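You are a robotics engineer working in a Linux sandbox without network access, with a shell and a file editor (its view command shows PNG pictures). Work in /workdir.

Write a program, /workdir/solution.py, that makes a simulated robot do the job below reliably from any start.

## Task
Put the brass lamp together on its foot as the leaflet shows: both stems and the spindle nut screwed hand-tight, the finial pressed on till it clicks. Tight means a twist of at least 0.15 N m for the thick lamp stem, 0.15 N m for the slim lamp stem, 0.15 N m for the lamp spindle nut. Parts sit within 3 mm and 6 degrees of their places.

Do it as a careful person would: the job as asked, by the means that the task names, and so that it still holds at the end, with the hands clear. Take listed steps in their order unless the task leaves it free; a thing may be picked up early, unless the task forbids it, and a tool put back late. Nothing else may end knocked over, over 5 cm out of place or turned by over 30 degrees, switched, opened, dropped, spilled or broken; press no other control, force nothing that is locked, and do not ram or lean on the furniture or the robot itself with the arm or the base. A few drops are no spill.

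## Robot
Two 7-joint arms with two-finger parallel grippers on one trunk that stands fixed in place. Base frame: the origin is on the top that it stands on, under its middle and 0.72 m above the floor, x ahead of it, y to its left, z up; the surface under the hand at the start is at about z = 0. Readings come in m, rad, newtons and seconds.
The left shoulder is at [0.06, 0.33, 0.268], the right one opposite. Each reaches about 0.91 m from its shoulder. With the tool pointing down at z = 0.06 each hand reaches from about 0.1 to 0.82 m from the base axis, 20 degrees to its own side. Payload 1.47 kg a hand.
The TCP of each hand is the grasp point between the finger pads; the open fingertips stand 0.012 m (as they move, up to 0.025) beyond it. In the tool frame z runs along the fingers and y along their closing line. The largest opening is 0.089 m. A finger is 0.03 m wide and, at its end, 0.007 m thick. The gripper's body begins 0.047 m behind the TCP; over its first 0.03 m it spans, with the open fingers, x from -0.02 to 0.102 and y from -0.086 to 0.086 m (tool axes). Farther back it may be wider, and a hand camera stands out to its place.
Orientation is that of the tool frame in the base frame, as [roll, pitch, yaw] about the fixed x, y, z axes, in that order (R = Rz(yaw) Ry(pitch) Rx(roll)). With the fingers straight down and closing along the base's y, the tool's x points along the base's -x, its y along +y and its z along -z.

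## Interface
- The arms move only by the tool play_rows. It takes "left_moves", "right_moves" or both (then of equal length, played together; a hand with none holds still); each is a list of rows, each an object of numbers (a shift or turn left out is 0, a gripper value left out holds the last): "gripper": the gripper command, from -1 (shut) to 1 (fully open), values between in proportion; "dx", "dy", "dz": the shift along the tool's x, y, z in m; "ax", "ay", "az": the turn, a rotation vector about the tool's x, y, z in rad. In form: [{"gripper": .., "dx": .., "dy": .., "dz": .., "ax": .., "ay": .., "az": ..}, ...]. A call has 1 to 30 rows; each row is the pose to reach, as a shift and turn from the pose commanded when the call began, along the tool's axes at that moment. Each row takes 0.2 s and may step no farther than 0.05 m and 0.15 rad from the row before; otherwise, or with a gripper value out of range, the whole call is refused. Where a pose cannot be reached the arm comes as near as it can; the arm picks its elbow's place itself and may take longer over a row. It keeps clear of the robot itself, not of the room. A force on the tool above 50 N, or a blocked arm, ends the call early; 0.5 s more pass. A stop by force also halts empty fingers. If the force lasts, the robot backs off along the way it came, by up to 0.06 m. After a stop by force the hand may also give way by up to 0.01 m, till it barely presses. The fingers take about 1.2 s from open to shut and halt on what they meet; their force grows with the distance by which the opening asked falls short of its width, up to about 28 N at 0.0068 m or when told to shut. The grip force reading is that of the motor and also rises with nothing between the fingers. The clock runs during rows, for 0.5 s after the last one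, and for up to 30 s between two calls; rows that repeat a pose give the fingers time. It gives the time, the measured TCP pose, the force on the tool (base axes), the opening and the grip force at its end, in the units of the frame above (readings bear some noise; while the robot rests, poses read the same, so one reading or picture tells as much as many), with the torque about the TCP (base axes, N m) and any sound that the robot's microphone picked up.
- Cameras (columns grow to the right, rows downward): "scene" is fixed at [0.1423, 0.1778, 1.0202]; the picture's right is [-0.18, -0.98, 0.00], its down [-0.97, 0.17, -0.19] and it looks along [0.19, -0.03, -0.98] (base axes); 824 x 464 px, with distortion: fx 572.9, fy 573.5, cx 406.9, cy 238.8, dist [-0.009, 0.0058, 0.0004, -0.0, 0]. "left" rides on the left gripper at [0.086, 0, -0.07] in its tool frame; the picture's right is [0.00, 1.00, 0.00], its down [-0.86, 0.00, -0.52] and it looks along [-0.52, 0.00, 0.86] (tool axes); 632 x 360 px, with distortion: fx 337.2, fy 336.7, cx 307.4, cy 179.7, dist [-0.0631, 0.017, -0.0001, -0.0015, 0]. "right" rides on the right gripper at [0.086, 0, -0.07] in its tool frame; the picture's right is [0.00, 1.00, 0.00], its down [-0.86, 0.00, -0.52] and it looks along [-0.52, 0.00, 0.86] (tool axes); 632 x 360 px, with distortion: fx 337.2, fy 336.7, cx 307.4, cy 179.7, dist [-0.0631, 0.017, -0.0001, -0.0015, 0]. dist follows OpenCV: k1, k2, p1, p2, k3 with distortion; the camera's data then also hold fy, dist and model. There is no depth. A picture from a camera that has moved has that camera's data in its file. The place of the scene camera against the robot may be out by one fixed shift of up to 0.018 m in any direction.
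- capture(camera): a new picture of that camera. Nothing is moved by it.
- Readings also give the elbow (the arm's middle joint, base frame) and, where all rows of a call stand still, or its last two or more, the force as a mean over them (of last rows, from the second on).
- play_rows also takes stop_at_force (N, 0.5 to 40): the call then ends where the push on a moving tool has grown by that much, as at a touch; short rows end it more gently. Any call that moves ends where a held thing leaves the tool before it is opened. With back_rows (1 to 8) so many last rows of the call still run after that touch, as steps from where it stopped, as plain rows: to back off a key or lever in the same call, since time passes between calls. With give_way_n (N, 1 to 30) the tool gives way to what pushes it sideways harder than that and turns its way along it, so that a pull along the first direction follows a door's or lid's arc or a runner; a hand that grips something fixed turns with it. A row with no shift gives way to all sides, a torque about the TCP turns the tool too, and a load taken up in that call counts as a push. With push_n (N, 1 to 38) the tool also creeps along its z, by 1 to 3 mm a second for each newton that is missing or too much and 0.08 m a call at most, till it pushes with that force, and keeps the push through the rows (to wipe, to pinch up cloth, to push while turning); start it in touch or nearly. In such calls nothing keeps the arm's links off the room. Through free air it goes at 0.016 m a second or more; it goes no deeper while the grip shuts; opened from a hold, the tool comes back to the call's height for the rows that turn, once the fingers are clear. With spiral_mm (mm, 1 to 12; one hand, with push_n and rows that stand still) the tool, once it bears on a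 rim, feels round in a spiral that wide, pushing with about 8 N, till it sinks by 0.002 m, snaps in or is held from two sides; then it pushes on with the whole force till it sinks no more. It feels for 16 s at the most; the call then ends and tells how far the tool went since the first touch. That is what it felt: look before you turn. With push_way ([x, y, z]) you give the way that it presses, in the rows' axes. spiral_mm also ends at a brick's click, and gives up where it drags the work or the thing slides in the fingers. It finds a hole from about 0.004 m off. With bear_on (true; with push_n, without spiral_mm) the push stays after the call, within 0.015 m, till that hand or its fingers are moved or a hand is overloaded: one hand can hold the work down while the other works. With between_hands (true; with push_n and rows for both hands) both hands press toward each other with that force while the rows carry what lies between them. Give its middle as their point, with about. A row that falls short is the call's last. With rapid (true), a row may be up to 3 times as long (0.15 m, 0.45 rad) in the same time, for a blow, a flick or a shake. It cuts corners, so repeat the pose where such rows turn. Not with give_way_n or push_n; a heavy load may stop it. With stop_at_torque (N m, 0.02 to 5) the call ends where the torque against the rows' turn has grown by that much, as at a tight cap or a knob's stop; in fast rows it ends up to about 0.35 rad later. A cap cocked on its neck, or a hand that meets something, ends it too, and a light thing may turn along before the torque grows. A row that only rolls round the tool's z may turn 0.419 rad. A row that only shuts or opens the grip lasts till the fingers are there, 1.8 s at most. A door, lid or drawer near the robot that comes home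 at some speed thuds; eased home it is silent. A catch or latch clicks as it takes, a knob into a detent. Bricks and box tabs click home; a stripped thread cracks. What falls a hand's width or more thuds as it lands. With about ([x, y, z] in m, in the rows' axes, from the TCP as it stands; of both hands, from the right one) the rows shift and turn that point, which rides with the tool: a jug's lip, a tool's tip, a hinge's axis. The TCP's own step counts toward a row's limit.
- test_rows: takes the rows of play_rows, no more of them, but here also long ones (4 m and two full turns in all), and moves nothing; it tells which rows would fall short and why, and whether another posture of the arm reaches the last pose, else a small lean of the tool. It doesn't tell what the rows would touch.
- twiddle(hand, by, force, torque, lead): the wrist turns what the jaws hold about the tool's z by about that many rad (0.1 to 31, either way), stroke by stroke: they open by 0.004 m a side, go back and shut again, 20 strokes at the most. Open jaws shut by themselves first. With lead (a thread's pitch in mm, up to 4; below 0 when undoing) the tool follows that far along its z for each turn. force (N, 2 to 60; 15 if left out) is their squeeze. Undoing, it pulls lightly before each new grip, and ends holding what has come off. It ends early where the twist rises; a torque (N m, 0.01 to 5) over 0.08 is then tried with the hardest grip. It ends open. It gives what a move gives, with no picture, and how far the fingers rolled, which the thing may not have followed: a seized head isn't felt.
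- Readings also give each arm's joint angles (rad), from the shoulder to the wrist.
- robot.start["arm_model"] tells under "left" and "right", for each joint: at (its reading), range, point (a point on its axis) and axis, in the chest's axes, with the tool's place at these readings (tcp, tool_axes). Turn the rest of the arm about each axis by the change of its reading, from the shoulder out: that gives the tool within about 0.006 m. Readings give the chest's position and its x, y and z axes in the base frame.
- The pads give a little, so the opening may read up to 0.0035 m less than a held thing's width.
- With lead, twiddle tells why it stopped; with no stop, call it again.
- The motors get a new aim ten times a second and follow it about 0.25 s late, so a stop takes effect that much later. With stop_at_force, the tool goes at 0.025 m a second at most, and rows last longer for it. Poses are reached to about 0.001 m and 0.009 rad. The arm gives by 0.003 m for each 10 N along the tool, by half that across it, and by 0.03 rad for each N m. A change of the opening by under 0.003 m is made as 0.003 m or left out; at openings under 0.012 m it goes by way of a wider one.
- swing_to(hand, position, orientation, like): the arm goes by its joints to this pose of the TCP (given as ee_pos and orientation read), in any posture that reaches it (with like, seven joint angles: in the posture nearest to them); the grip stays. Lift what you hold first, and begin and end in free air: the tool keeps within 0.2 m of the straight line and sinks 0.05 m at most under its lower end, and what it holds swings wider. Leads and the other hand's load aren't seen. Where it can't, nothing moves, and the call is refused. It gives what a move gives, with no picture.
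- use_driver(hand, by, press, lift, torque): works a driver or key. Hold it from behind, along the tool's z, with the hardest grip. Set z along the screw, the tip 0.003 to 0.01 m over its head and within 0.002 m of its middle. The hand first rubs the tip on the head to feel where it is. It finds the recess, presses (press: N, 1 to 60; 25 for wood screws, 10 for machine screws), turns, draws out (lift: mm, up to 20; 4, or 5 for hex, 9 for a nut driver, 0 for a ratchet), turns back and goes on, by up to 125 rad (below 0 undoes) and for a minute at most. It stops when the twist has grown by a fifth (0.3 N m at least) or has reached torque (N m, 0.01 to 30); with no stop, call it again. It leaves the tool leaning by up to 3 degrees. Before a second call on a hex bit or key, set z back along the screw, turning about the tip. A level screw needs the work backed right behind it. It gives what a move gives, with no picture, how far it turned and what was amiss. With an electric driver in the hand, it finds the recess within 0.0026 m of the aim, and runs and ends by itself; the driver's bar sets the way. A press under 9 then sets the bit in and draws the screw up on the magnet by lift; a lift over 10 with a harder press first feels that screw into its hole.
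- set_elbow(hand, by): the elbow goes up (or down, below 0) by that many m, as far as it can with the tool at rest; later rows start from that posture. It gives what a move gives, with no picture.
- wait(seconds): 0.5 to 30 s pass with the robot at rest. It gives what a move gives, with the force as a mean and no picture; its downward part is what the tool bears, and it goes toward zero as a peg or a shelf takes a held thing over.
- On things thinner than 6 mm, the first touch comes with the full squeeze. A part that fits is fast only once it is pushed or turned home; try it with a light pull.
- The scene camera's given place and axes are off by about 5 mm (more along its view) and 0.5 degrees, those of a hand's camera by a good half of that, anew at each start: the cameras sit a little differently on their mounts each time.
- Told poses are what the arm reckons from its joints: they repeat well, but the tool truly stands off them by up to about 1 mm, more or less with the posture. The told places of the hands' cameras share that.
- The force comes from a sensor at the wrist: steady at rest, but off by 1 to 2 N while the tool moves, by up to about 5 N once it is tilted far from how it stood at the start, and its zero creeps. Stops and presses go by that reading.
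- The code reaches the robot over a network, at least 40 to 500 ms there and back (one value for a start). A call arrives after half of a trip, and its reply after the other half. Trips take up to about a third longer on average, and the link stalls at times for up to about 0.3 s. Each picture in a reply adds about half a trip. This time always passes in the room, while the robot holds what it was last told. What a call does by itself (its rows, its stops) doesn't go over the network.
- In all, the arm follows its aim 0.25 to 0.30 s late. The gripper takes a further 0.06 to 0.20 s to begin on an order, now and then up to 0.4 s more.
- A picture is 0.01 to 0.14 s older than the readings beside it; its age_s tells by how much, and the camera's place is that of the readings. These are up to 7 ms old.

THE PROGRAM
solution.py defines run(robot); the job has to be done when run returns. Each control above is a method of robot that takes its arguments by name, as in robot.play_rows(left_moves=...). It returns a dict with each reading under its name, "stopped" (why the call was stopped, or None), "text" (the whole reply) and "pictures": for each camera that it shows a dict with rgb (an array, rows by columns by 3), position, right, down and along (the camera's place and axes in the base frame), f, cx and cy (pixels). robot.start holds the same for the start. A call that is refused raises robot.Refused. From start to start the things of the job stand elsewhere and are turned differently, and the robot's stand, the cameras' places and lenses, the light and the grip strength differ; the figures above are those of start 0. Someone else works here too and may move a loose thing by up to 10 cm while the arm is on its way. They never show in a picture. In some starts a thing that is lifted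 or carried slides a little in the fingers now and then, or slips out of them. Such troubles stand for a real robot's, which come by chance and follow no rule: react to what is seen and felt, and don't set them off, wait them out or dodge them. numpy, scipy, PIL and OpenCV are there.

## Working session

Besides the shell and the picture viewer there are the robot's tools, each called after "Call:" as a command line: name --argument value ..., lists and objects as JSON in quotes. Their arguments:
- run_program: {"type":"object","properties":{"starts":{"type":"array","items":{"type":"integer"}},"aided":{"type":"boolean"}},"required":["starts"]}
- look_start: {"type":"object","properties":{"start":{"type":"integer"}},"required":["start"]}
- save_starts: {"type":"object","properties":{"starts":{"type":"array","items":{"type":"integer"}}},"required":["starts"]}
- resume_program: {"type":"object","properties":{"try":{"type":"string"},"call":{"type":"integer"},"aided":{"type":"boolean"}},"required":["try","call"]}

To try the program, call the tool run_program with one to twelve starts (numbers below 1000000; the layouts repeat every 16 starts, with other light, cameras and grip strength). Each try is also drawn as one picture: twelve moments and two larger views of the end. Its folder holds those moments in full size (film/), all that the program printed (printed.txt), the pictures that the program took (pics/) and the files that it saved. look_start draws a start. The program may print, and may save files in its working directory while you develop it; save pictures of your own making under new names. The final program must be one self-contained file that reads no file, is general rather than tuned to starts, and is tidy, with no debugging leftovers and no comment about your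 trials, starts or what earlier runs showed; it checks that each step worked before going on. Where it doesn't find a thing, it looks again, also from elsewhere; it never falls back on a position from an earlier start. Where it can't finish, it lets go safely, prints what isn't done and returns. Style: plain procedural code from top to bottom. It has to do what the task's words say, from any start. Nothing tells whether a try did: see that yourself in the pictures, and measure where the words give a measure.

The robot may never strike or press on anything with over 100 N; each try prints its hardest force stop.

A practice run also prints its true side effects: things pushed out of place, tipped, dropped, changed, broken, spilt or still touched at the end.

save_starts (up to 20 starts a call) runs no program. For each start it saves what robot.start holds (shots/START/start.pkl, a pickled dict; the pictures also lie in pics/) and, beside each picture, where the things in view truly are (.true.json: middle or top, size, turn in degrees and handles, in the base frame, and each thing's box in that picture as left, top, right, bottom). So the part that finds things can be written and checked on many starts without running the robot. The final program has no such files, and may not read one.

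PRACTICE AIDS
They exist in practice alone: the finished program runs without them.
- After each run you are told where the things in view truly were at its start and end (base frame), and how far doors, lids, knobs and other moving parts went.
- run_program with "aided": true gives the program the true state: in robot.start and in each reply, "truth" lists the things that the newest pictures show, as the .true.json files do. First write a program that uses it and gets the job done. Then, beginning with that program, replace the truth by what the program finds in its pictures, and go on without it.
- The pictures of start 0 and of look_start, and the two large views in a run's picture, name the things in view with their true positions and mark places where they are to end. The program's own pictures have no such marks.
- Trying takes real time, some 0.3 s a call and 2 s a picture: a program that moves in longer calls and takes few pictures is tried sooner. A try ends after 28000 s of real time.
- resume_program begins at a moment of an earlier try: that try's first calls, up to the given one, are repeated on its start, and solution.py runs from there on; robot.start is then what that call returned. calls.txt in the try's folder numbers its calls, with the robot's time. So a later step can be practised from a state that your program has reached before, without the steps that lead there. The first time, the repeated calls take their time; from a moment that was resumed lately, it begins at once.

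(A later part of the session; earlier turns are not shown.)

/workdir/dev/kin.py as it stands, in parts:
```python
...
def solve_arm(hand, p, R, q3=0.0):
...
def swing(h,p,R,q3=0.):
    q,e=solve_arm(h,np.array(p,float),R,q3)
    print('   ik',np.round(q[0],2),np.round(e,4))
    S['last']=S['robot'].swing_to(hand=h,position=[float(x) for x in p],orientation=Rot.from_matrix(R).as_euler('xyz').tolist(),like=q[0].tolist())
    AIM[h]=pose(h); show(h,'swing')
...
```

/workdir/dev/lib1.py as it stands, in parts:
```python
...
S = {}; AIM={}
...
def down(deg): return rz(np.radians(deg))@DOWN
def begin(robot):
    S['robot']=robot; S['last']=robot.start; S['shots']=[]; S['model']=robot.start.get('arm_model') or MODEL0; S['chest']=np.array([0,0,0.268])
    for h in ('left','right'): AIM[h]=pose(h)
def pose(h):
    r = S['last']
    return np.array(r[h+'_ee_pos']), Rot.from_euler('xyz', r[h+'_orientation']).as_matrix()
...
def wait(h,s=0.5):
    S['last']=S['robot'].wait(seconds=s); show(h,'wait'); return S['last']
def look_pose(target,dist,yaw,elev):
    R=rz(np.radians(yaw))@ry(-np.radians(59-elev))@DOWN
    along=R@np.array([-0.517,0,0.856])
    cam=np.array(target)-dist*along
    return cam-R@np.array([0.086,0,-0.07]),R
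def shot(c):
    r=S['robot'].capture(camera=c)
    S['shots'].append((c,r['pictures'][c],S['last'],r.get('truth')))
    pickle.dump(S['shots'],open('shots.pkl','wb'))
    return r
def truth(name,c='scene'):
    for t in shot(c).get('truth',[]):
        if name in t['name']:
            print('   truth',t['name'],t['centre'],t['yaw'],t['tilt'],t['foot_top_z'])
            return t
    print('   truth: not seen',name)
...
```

View /workdir/pics/all.png

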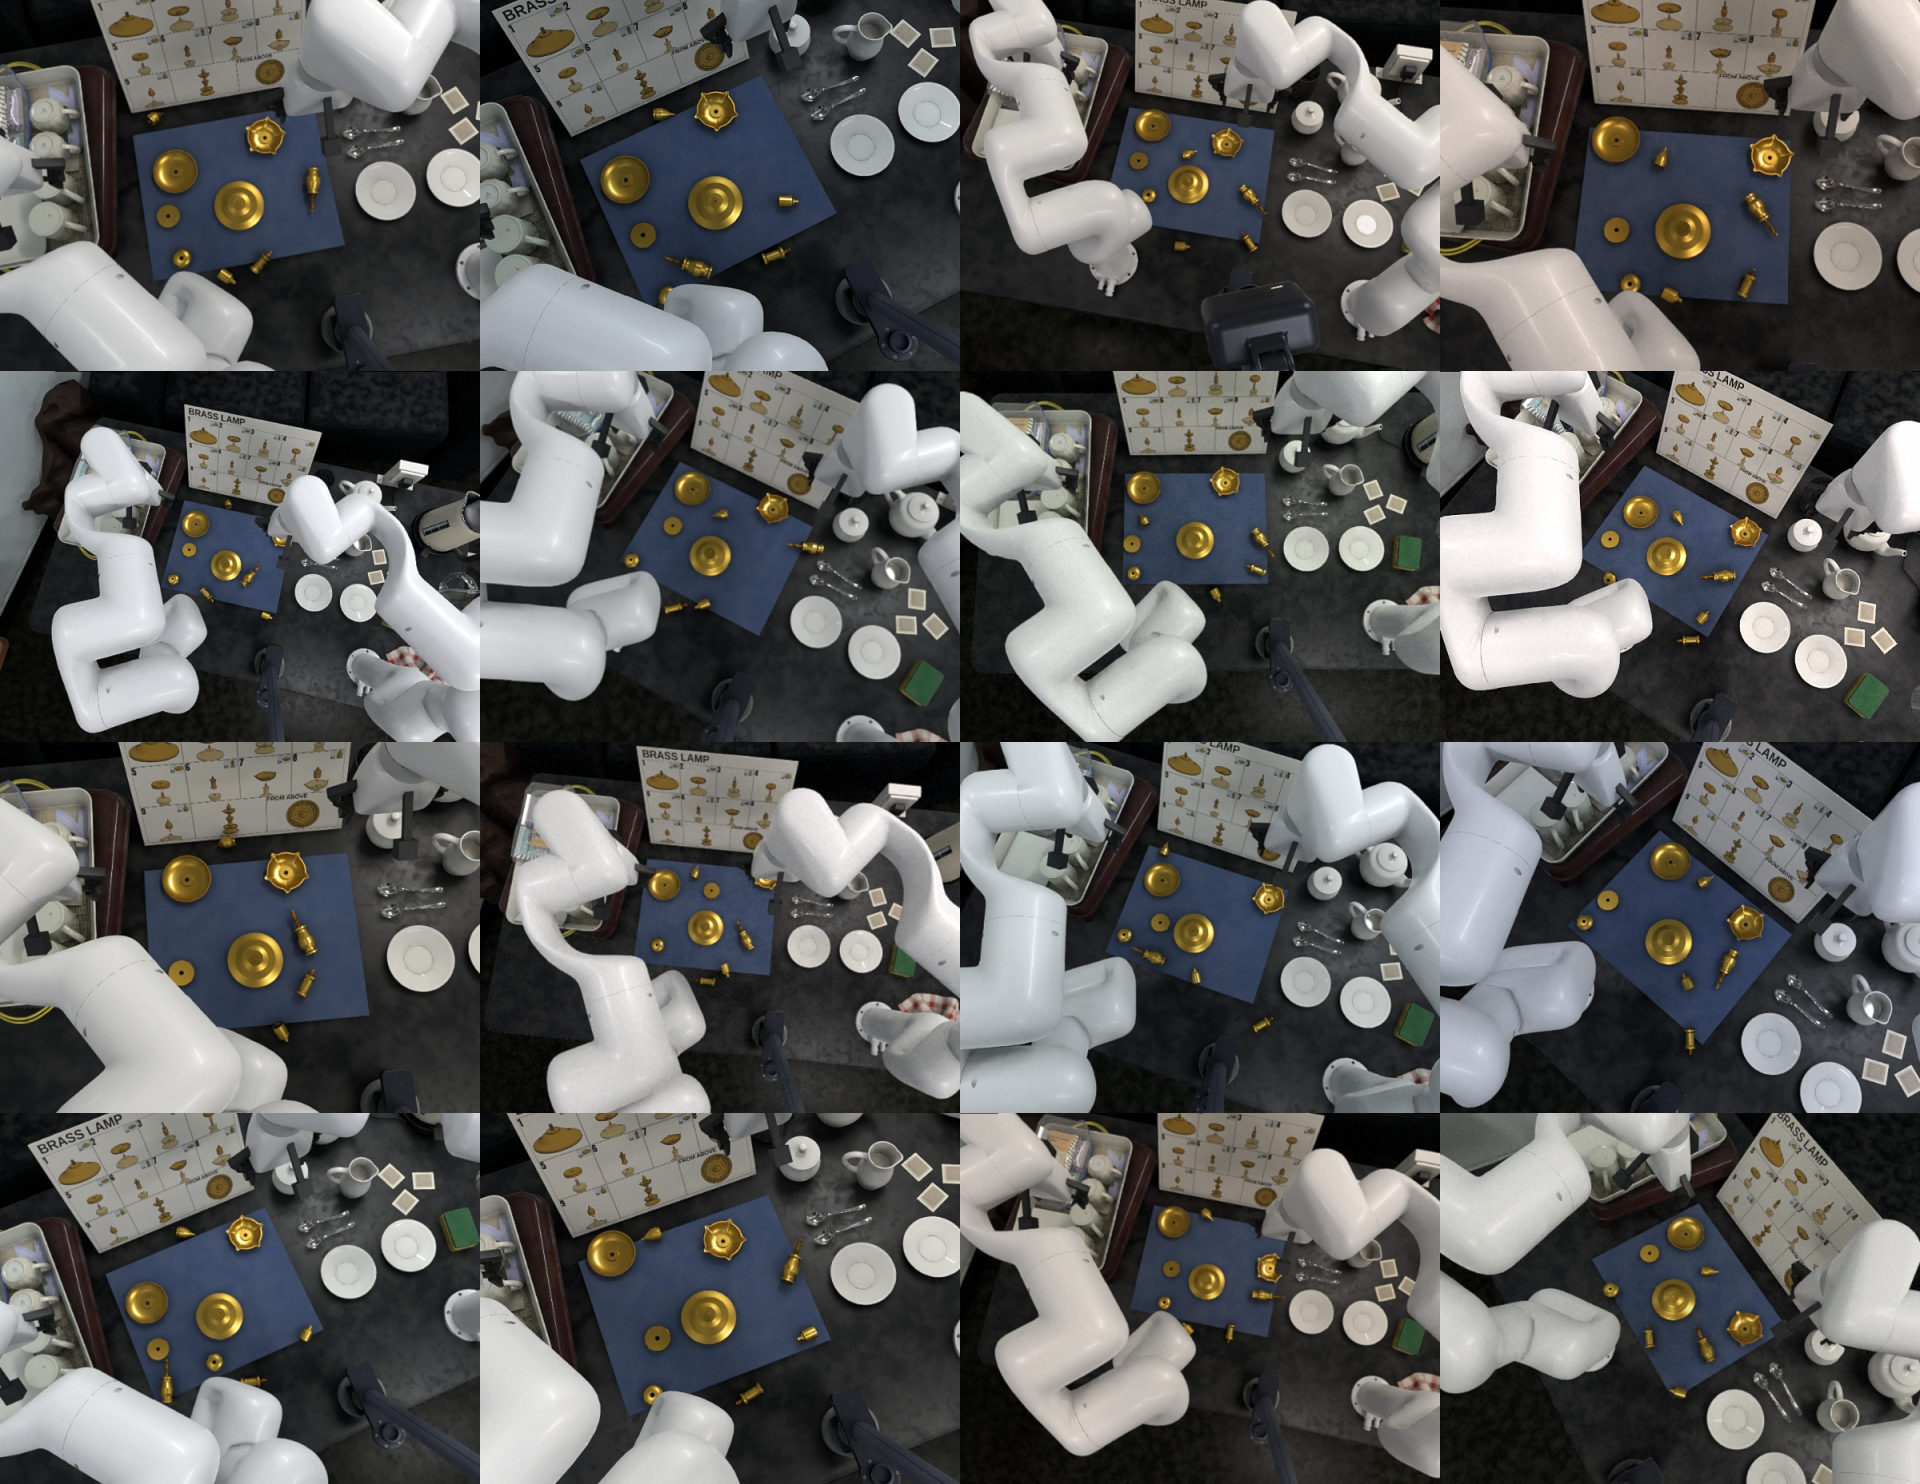

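```bash
cd /workdir; python3 - <<'E'
import pickle,numpy as np,json,glob
for s in range(16):
    r=pickle.load(open(f'shots/{s}/start.pkl','rb'))
    T={}
    for f in glob.glob(f'shots/{s}/pics/*.true.json'):
        d=json.load(open(f))
        for t in (d if isinstance(d,list) else d.get('things',d)): T[t['name']]=t
    p=r['pictures']['left']
    print(s,r['left_ee_pos'],r['right_ee_pos'],np.round(r['left_orientation'],2),p['rgb'].shape[:2],round(p['f']),np.round(p['dist'][:2],2),[ (n[-8:],t['centre']) for n,t in T.items() if 'foot' in n or 'tray' in n])
print(r.keys(), p.keys())
E
```

```text
0 [0.3357, 0.4883, 0.3588] [0.3898, 0.0341, 0.3182] [-3.14  0.    3.14] (360, 632) 337 [-0.06  0.02] [('ing tray', [0.45, 0.6, 0.1])]
1 [0.3517, 0.5354, 0.3604] [0.4619, 0.024, 0.3205] [-3.14  0.   -3.14] (360, 632) 337 [-0.06  0.02] [('ing tray', [0.45, 0.6, 0.1])]
2 [0.394, 0.5053, 0.3317] [0.3877, 0.0557, 0.3522] [3.14 0.   3.14] (360, 632) 337 [-0.06  0.02] [('ing tray', [0.45, 0.6, 0.1])]
3 [0.3307, 0.4656, 0.3607] [0.4614, 0.0333, 0.2973] [-3.14  0.    3.14] (360, 632) 337 [-0.06  0.02] []
4 [0.4036, 0.4466, 0.2749] [0.3869, 0.0611, 0.2895] [ 3.14  0.   -3.14] (360, 632) 337 [-0.06  0.02] [('ing tray', [0.45, 0.65, 0.1])]
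5 [0.4017, 0.4398, 0.3021] [0.506, 0.0254, 0.2631] [-3.14  0.    3.14] (360, 632) 337 [-0.06  0.02] []
6 [0.3657, 0.5262, 0.3224] [0.462, 0.0216, 0.358] [3.14 0.   3.14] (360, 632) 337 [-0.06  0.02] [('ing tray', [0.45, 0.65, 0.1])]
7 [0.3643, 0.527, 0.3603] [0.4938, 0.0172, 0.2837] [-3.14 -0.    3.14] (360, 632) 337 [-0.06  0.02] []
8 [0.3888, 0.5095, 0.3003] [0.4622, 0.0314, 0.328] [-3.14  0.    3.14] (360, 632) 337 [-0.06  0.02] [('ing tray', [0.45, 0.65, 0.1])]
9 [0.3427, 0.3929, 0.3501] [0.3851, 0.0696, 0.3402] [-3.14 -0.   -3.14] (360, 632) 337 [-0.06  0.02] [('amp foot', [0.302, 0.225, 0.034])]
10 [0.3584, 0.3962, 0.3405] [0.4624, 0.0206, 0.3079] [-3.14  0.    3.14] (360, 632) 337 [-0.06  0.02] [('ing tray', [0.45, 0.6, 0.1])]
11 [0.3771, 0.4278, 0.3212] [0.5003, 0.0069, 0.308] [ 3.14  0.   -3.14] (360, 632) 337 [-0.06  0.02] []
12 [0.3483, 0.5377, 0.3291] [0.4623, 0.0305, 0.3208] [ 3.14 -0.    3.14] (360, 632) 337 [-0.06  0.02] [('ing tray', [0.45, 0.65, 0.1])]
13 [0.4195, 0.5147, 0.2776] [0.4941, 0.0179, 0.2973] [ 3.14  0.   -3.14] (360, 632) 337 [-0.06  0.02] [('ing tray', [0.45, 0.6, 0.1])]
14 [0.3594, 0.5479, 0.3608] [0.3846, 0.0735, 0.317] [3.14 0.   3.14] (360, 632) 337 [-0.06  0.02] [('ing tray', [0.45, 0.65, 0.1])]
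15 [0.3759, 0.4526, 0.2982] [0.4556, 0.0828, 0.2979] [3.14 0.   3.14] (360, 632) 337 [-0.06  0.02] [('amp foot', [0.302, 0.325, 0.034])]
dict_keys(['stopped', 'text', 'time_s', 'left_ee_pos', 'left_orientation', 'left_contact_force', 'left_wrist_torque', 'left_gripper_width', 'left_grasp_force', 'left_joint angles', 'left_elbow', 'right_ee_pos', 'right_orientation', 'right_contact_force', 'right_wrist_torque', 'right_gripper_width', 'right_grasp_force', 'right_joint angles', 'right_elbow', 'chest position', 'chest axes', 'pictures', 'arm_model']) dict_keys(['position', 'right', 'down', 'along', 'f', 'cx', 'cy', 'fy', 'dist', 'model', 'age_s', 'rgb'])
```

```bash
cd /workdir; python3 - <<'E'
import pickle,numpy as np,cv2
o=pickle.load(open('runs/003_start0/close.pkl','rb'))
ims=[o[k][1]['rgb'][:,:,::-1] for k in (0,1,2,4,5,7,10,11,12,14,15,8)]
cv2.imwrite('pics/z.png',np.vstack([np.hstack(ims[i:i+3]) for i in range(0,12,3)]))
E
```

```text
(no output)
```

View /workdir/pics/z.png

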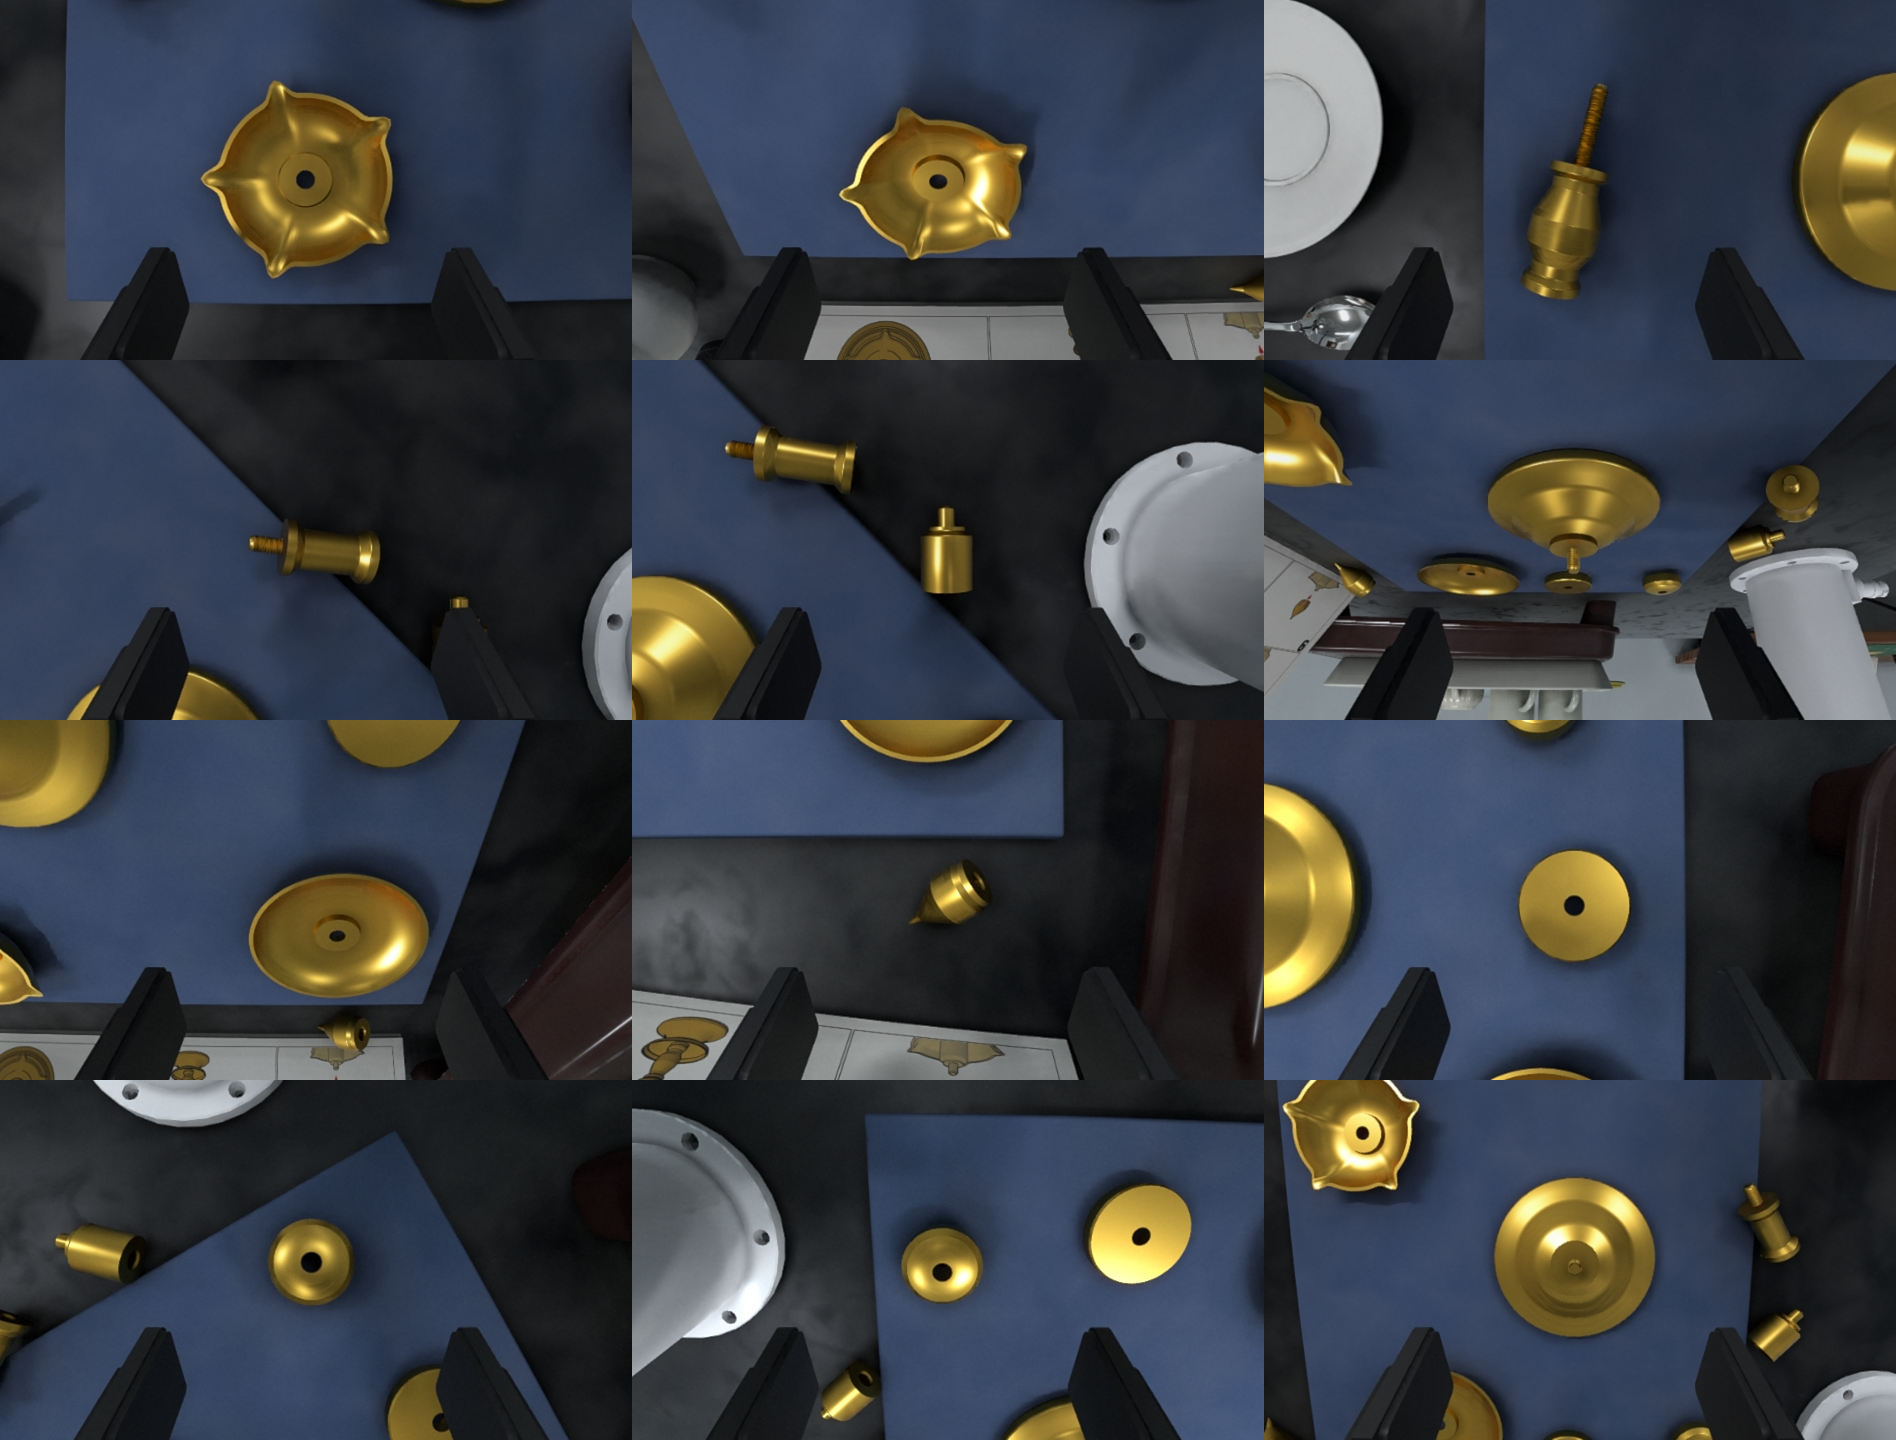

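```bash
cd /workdir; cat dev/lib1.py dev/kin.py > solution.py; cat >> solution.py <<'E'
def run(robot):
    begin(robot)
    swing('right',[0.33,-0.25,0.33],down(200))
    swing('left',*look_pose([0.36,0.22,0],0.52,180,80))
    t=truth('foot','left'); c=np.array([0.342,t['centre'][1],0.01]); f=np.array([0.302,t['centre'][1],0])
    for d,yaw,el in [((0.06,0.09),200,80),((0.06,-0.10),160,80),((-0.08,-0.10),100,80),((-0.06,0.09),260,80)]:
        swing('left',*look_pose(c+[*d,0],0.42,yaw,el)); wait('left'); shot('left')
    az=np.degrees(np.arctan2(f[1]-0.33,f[0]-0.06))
    for k,z in zip((315,225,135,45),(0.13,0.2,0.13,0.2)):
        swing('left',f+[0,0,z],down(az+k)); wait('left'); shot('left')
    swing('left',*look_pose([0.665,c[1],0.13],0.28,0+180+0,120)); wait('left'); shot('left')
    shot('scene')
E
```

```text
(no output)
```

Call:
run_program --starts '[0,7]' --aided true

```text
start 0: the program crashed; ended at 7 s after 3 calls; force stops 0; side effects: none; picture: runs/013_start0/film.png
truly, at the start (base frame, m): lamp drip dish middle [0.405, 0.303, 0.016], turned -167.0 degrees; round lamp bead middle [0.209, 0.319, 0.019], turned -56.0 degrees; flat lamp collar middle [0.307, 0.335, 0.014], turned -90.0 degrees; spouted oil bowl middle [0.449, 0.091, 0.018], turned 143.0 degrees; thick lamp stem middle [0.305, 0.008, 0.025], turned 76.0 degrees; slim lamp stem middle [0.171, 0.146, 0.019], turned 81.0 degrees; lamp spindle nut middle [0.15, 0.228, 0.012], turned 136.0 degrees; pointed lamp finial middle [0.546, 0.328, 0.01], turned 56.0 degrees; mug middle [0.314, 0.532, 0.124], turned -114.0 degrees; mug middle [0.383, 0.525, 0.124], turned -128.0 degrees; tea cup middle [0.473, 0.531, 0.116], turned -97.0 degrees; paper napkin middle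 [0.325, 0.649, 0.092], its own corners [[0.257, 0.716, 0.117], [0.254, 0.581, 0.114], [0.404, 0.581, 0.088], [0.404, 0.717, 0.088]], 100% lying open; serving tray middle [0.45, 0.6, 0.1], turned -90.0 degrees; paper napkin middle [0.326, 0.649, 0.089], its own corners [[0.256, 0.716, 0.113], [0.254, 0.581, 0.111], [0.404, 0.581, 0.086], [0.404, 0.717, 0.086]], 100% lying open; paper napkin middle [0.325, 0.649, 0.088], its own corners [[0.256, 0.717, 0.112], [0.254, 0.581, 0.109], [0.404, 0.582, 0.085], [0.404, 0.718, 0.085]], 97% lying open; tea cup middle [0.547, 0.523, 0.116], turned -92.0 degrees
truly, at the end (base frame, m): lamp drip dish middle [0.405, 0.303, 0.016], turned -167.0 degrees; round lamp bead middle [0.209, 0.319, 0.019], turned -56.0 degrees; flat lamp collar middle [0.307, 0.335, 0.014], turned -90.0 degrees; spouted oil bowl middle [0.449, 0.091, 0.018], turned 143.0 degrees; thick lamp stem middle [0.305, 0.008, 0.025], turned 76.0 degrees; slim lamp stem middle [0.171, 0.146, 0.019], turned 81.0 degrees; lamp spindle nut middle [0.15, 0.228, 0.012], turned 136.0 degrees; pointed lamp finial middle [0.546, 0.328, 0.01], turned 56.0 degrees; milk jug middle [0.48, -0.25, 0.05], turned 60.0 degrees; saucer middle [0.275, -0.32, 0.009], turned -90.0 degrees; saucer middle [0.275, -0.155, 0.009], turned -90.0 degrees; teaspoon middle [0.38, -0.16, 0.007], turned 93.0 degrees; tea bag middle [0.382, -0.375, 0.004], turned 24.0 degrees; teaspoon middle [0.42, -0.16, 0.007], turned 86.0 degrees; sugar bowl lid middle [0.55, -0.125, 0.076], turned -90.0 degrees; tea bag middle [0.46, -0.375, 0.004], turned -70.0 degrees
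   ik [ 0.29 -0.68  0.    2.33 -0.    1.48 -0.06] [0.]
   3.4 r swing      [0.3298, -0.2503, 0.3299] [-3.141, -0.002, 0.344] F [-0.2, -0.2, 0.6] T [0.02, -0.03, 0.0] w 0.0887 0.1 q [0.3, -0.7, 0.0, 2.3, 0.0, 1.5, -0.1]
   ik [ 0.41 -0.67  0.    2.2  -0.15  1.27  0.43] [0.]
   6.5 l swing      [0.396, 0.2195, 0.4158] [-3.14, -0.37, 0.0] F [-0.3, -0.1, 0.2] T [0.04, -0.01, -0.01] w 0.0887 0.0 q [0.4, -0.7, 0.0, 2.2, -0.1, 1.3, 0.4]
   truth: not seen foot
Traceback (most recent call last):
  File "solution.py", line 115, in run
    t=truth('foot','left'); c=np.array([0.342,t['centre'][1],0.01]); f=np.array([0.302,t['centre'][1],0])
                                              ~^^^^^^^^^^
TypeError: 'NoneType' object is not subscriptable

start 7: the program crashed; ended at 7 s after 3 calls; force stops 0; side effects: none; picture: runs/013_start7/film.png
truly, at the start (base frame, m): lamp drip dish middle [0.374, 0.459, 0.016], turned -153.0 degrees; round lamp bead middle [0.164, 0.422, 0.016], turned 103.0 degrees; flat lamp collar middle [0.259, 0.488, 0.014], turned -151.0 degrees; spouted oil bowl middle [0.481, 0.171, 0.018], turned 115.0 degrees; thick lamp stem middle [0.325, 0.173, 0.025], turned 128.0 degrees; slim lamp stem middle [0.138, 0.151, 0.013], turned -56.0 degrees; lamp spindle nut middle [0.212, 0.148, 0.022], turned 4.0 degrees; pointed lamp finial middle [0.413, 0.352, 0.023], turned -160.0 degrees; sugar bowl lid middle [0.55, 0.025, 0.076], turned -90.0 degrees; sugar bowl middle [0.55, 0.025, 0.033], turned -90.0 degrees; milk jug middle [0.48, -0.1, 0.05], turned 60.0 degrees; teapot lid middle [0.651, -0.113, 0.11], turned 70.0 degrees; mug middle [0.383, 0.675, 0.124], turned -128.0 degrees; mug middle [0.314, 0.682, 0.124], turned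 -114.0 degrees; teaspoon middle [0.42, -0.01, 0.007], turned 86.0 degrees; teaspoon middle [0.38, -0.01, 0.007], turned 93.0 degrees
truly, at the end (base frame, m): lamp drip dish middle [0.374, 0.459, 0.016], turned -153.0 degrees; round lamp bead middle [0.164, 0.422, 0.016], turned 103.0 degrees; flat lamp collar middle [0.259, 0.488, 0.014], turned -151.0 degrees; spouted oil bowl middle [0.481, 0.171, 0.018], turned 115.0 degrees; thick lamp stem middle [0.325, 0.173, 0.025], turned 128.0 degrees; slim lamp stem middle [0.138, 0.151, 0.013], turned -56.0 degrees; lamp spindle nut middle [0.212, 0.148, 0.022], turned 4.0 degrees; pointed lamp finial middle [0.413, 0.352, 0.023], turned -160.0 degrees; sponge middle [0.26, -0.305, 0.016]; tea bag middle [0.382, -0.225, 0.004], turned 24.0 degrees; saucer middle [0.275, -0.17, 0.009], turned -90.0 degrees; tea bag middle [0.415, -0.295, 0.004], turned -23.0 degrees; milk jug middle [0.48, -0.1, 0.05], turned 60.0 degrees; tea bag middle [0.46, -0.225, 0.004], turned -70.0 degrees; saucer middle [0.275, -0.005, 0.009], turned -90.0 degrees; teapot lid middle [0.651, -0.113, 0.11], turned 70.0 degrees
   ik [ 0.29 -0.68  0.    2.33 -0.    1.48 -0.06] [0.]
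   3.5 r swing      [0.33, -0.2502, 0.3298] [-3.138, 0.002, 0.351] F [0.2, -0.3, 0.0] T [0.06, 0.03, -0.01] w 0.0888 0.0 q [0.3, -0.7, 0.0, 2.3, 0.0, 1.5, -0.1]
   ik [ 0.41 -0.67  0.    2.2  -0.15  1.27  0.43] [0.]
   6.8 l swing      [0.3962, 0.2199, 0.4161] [-3.141, -0.369, -0.002] F [0.2, 0.1, -0.2] T [-0.02, 0.02, -0.01] w 0.0888 0.0 q [0.4, -0.7, 0.0, 2.2, -0.1, 1.3, 0.4]
   truth: not seen foot
Traceback (most recent call last):
  File "solution.py", line 115, in run
    t=truth('foot','left'); c=np.array([0.342,t['centre'][1],0.01]); f=np.array([0.302,t['centre'][1],0])
                                              ~^^^^^^^^^^
TypeError: 'NoneType' object is not subscriptable
```

```bash
cd /workdir; cat dev/lib1.py dev/kin.py > solution.py; cat >> solution.py <<'E'
def show(h,tag=''): pass
def swing(h,p,R,q3=0.):
    q,e=solve_arm(h,np.array(p,float),R,q3)
    try:
        S['last']=S['robot'].swing_to(hand=h,position=[float(x) for x in p],orientation=Rot.from_matrix(R).as_euler('xyz').tolist(),like=q[0].tolist())
    except S['robot'].Refused as x: print('refused',np.round(p,2),np.round(q,1),e,str(x)[:150])
    AIM[h]=pose(h)
def run(robot):
    begin(robot)
    swing('right',[0.33,-0.25,0.33],down(200))
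    swing('left',*look_pose([0.36,0.22,0],0.52,180,80))
    pic=shot('left')['pictures']['left']; a=pic['rgb'].astype(int)
    n,l,st,ce=cv2.connectedComponentsWithStats(((a[...,0]+a[...,1])/2-a[...,2]>25).astype(np.uint8))
    ray=lambda u:np.array(pic['along'])+np.array(pic['right'])*(u[0]-pic['cx'])/pic['f']+np.array(pic['down'])*(u[1]-pic['cy'])/pic['f']
    P=[np.array(pic['position'])+ray(u)*(0.02-pic['position'][2])/ray(u)[2] for u in ce]
    k=max(range(1,n),key=lambda i:st[i,4]*(abs(P[i][0]-0.3)<0.04))
    fy=round((P[k][1]-0.025)/0.05)*0.05+0.025
    print(fy)
    c=np.array([0.342,fy,0.01]); f=np.array([0.302,fy,0])
    for d,yaw,el in [((0.06,0.09),200,80),((0.06,-0.10),160,80),((-0.08,-0.10),100,80),((-0.06,0.09),260,80)]:
        swing('left',*look_pose(c+[*d,0],0.42,yaw,el)); wait('left'); shot('left')
    az=np.degrees(np.arctan2(f[1]-0.33,f[0]-0.06))
    for k,z in zip((315,225,135,45),(0.13,0.2,0.13,0.2)):
        swing('left',f+[0,0,z],down(az+k)); wait('left'); shot('left')
    swing('left',*look_pose([0.665,c[1],0.13],0.28,0+180+0,120)); wait('left'); shot('left')
E
```

```text
(no output)
```

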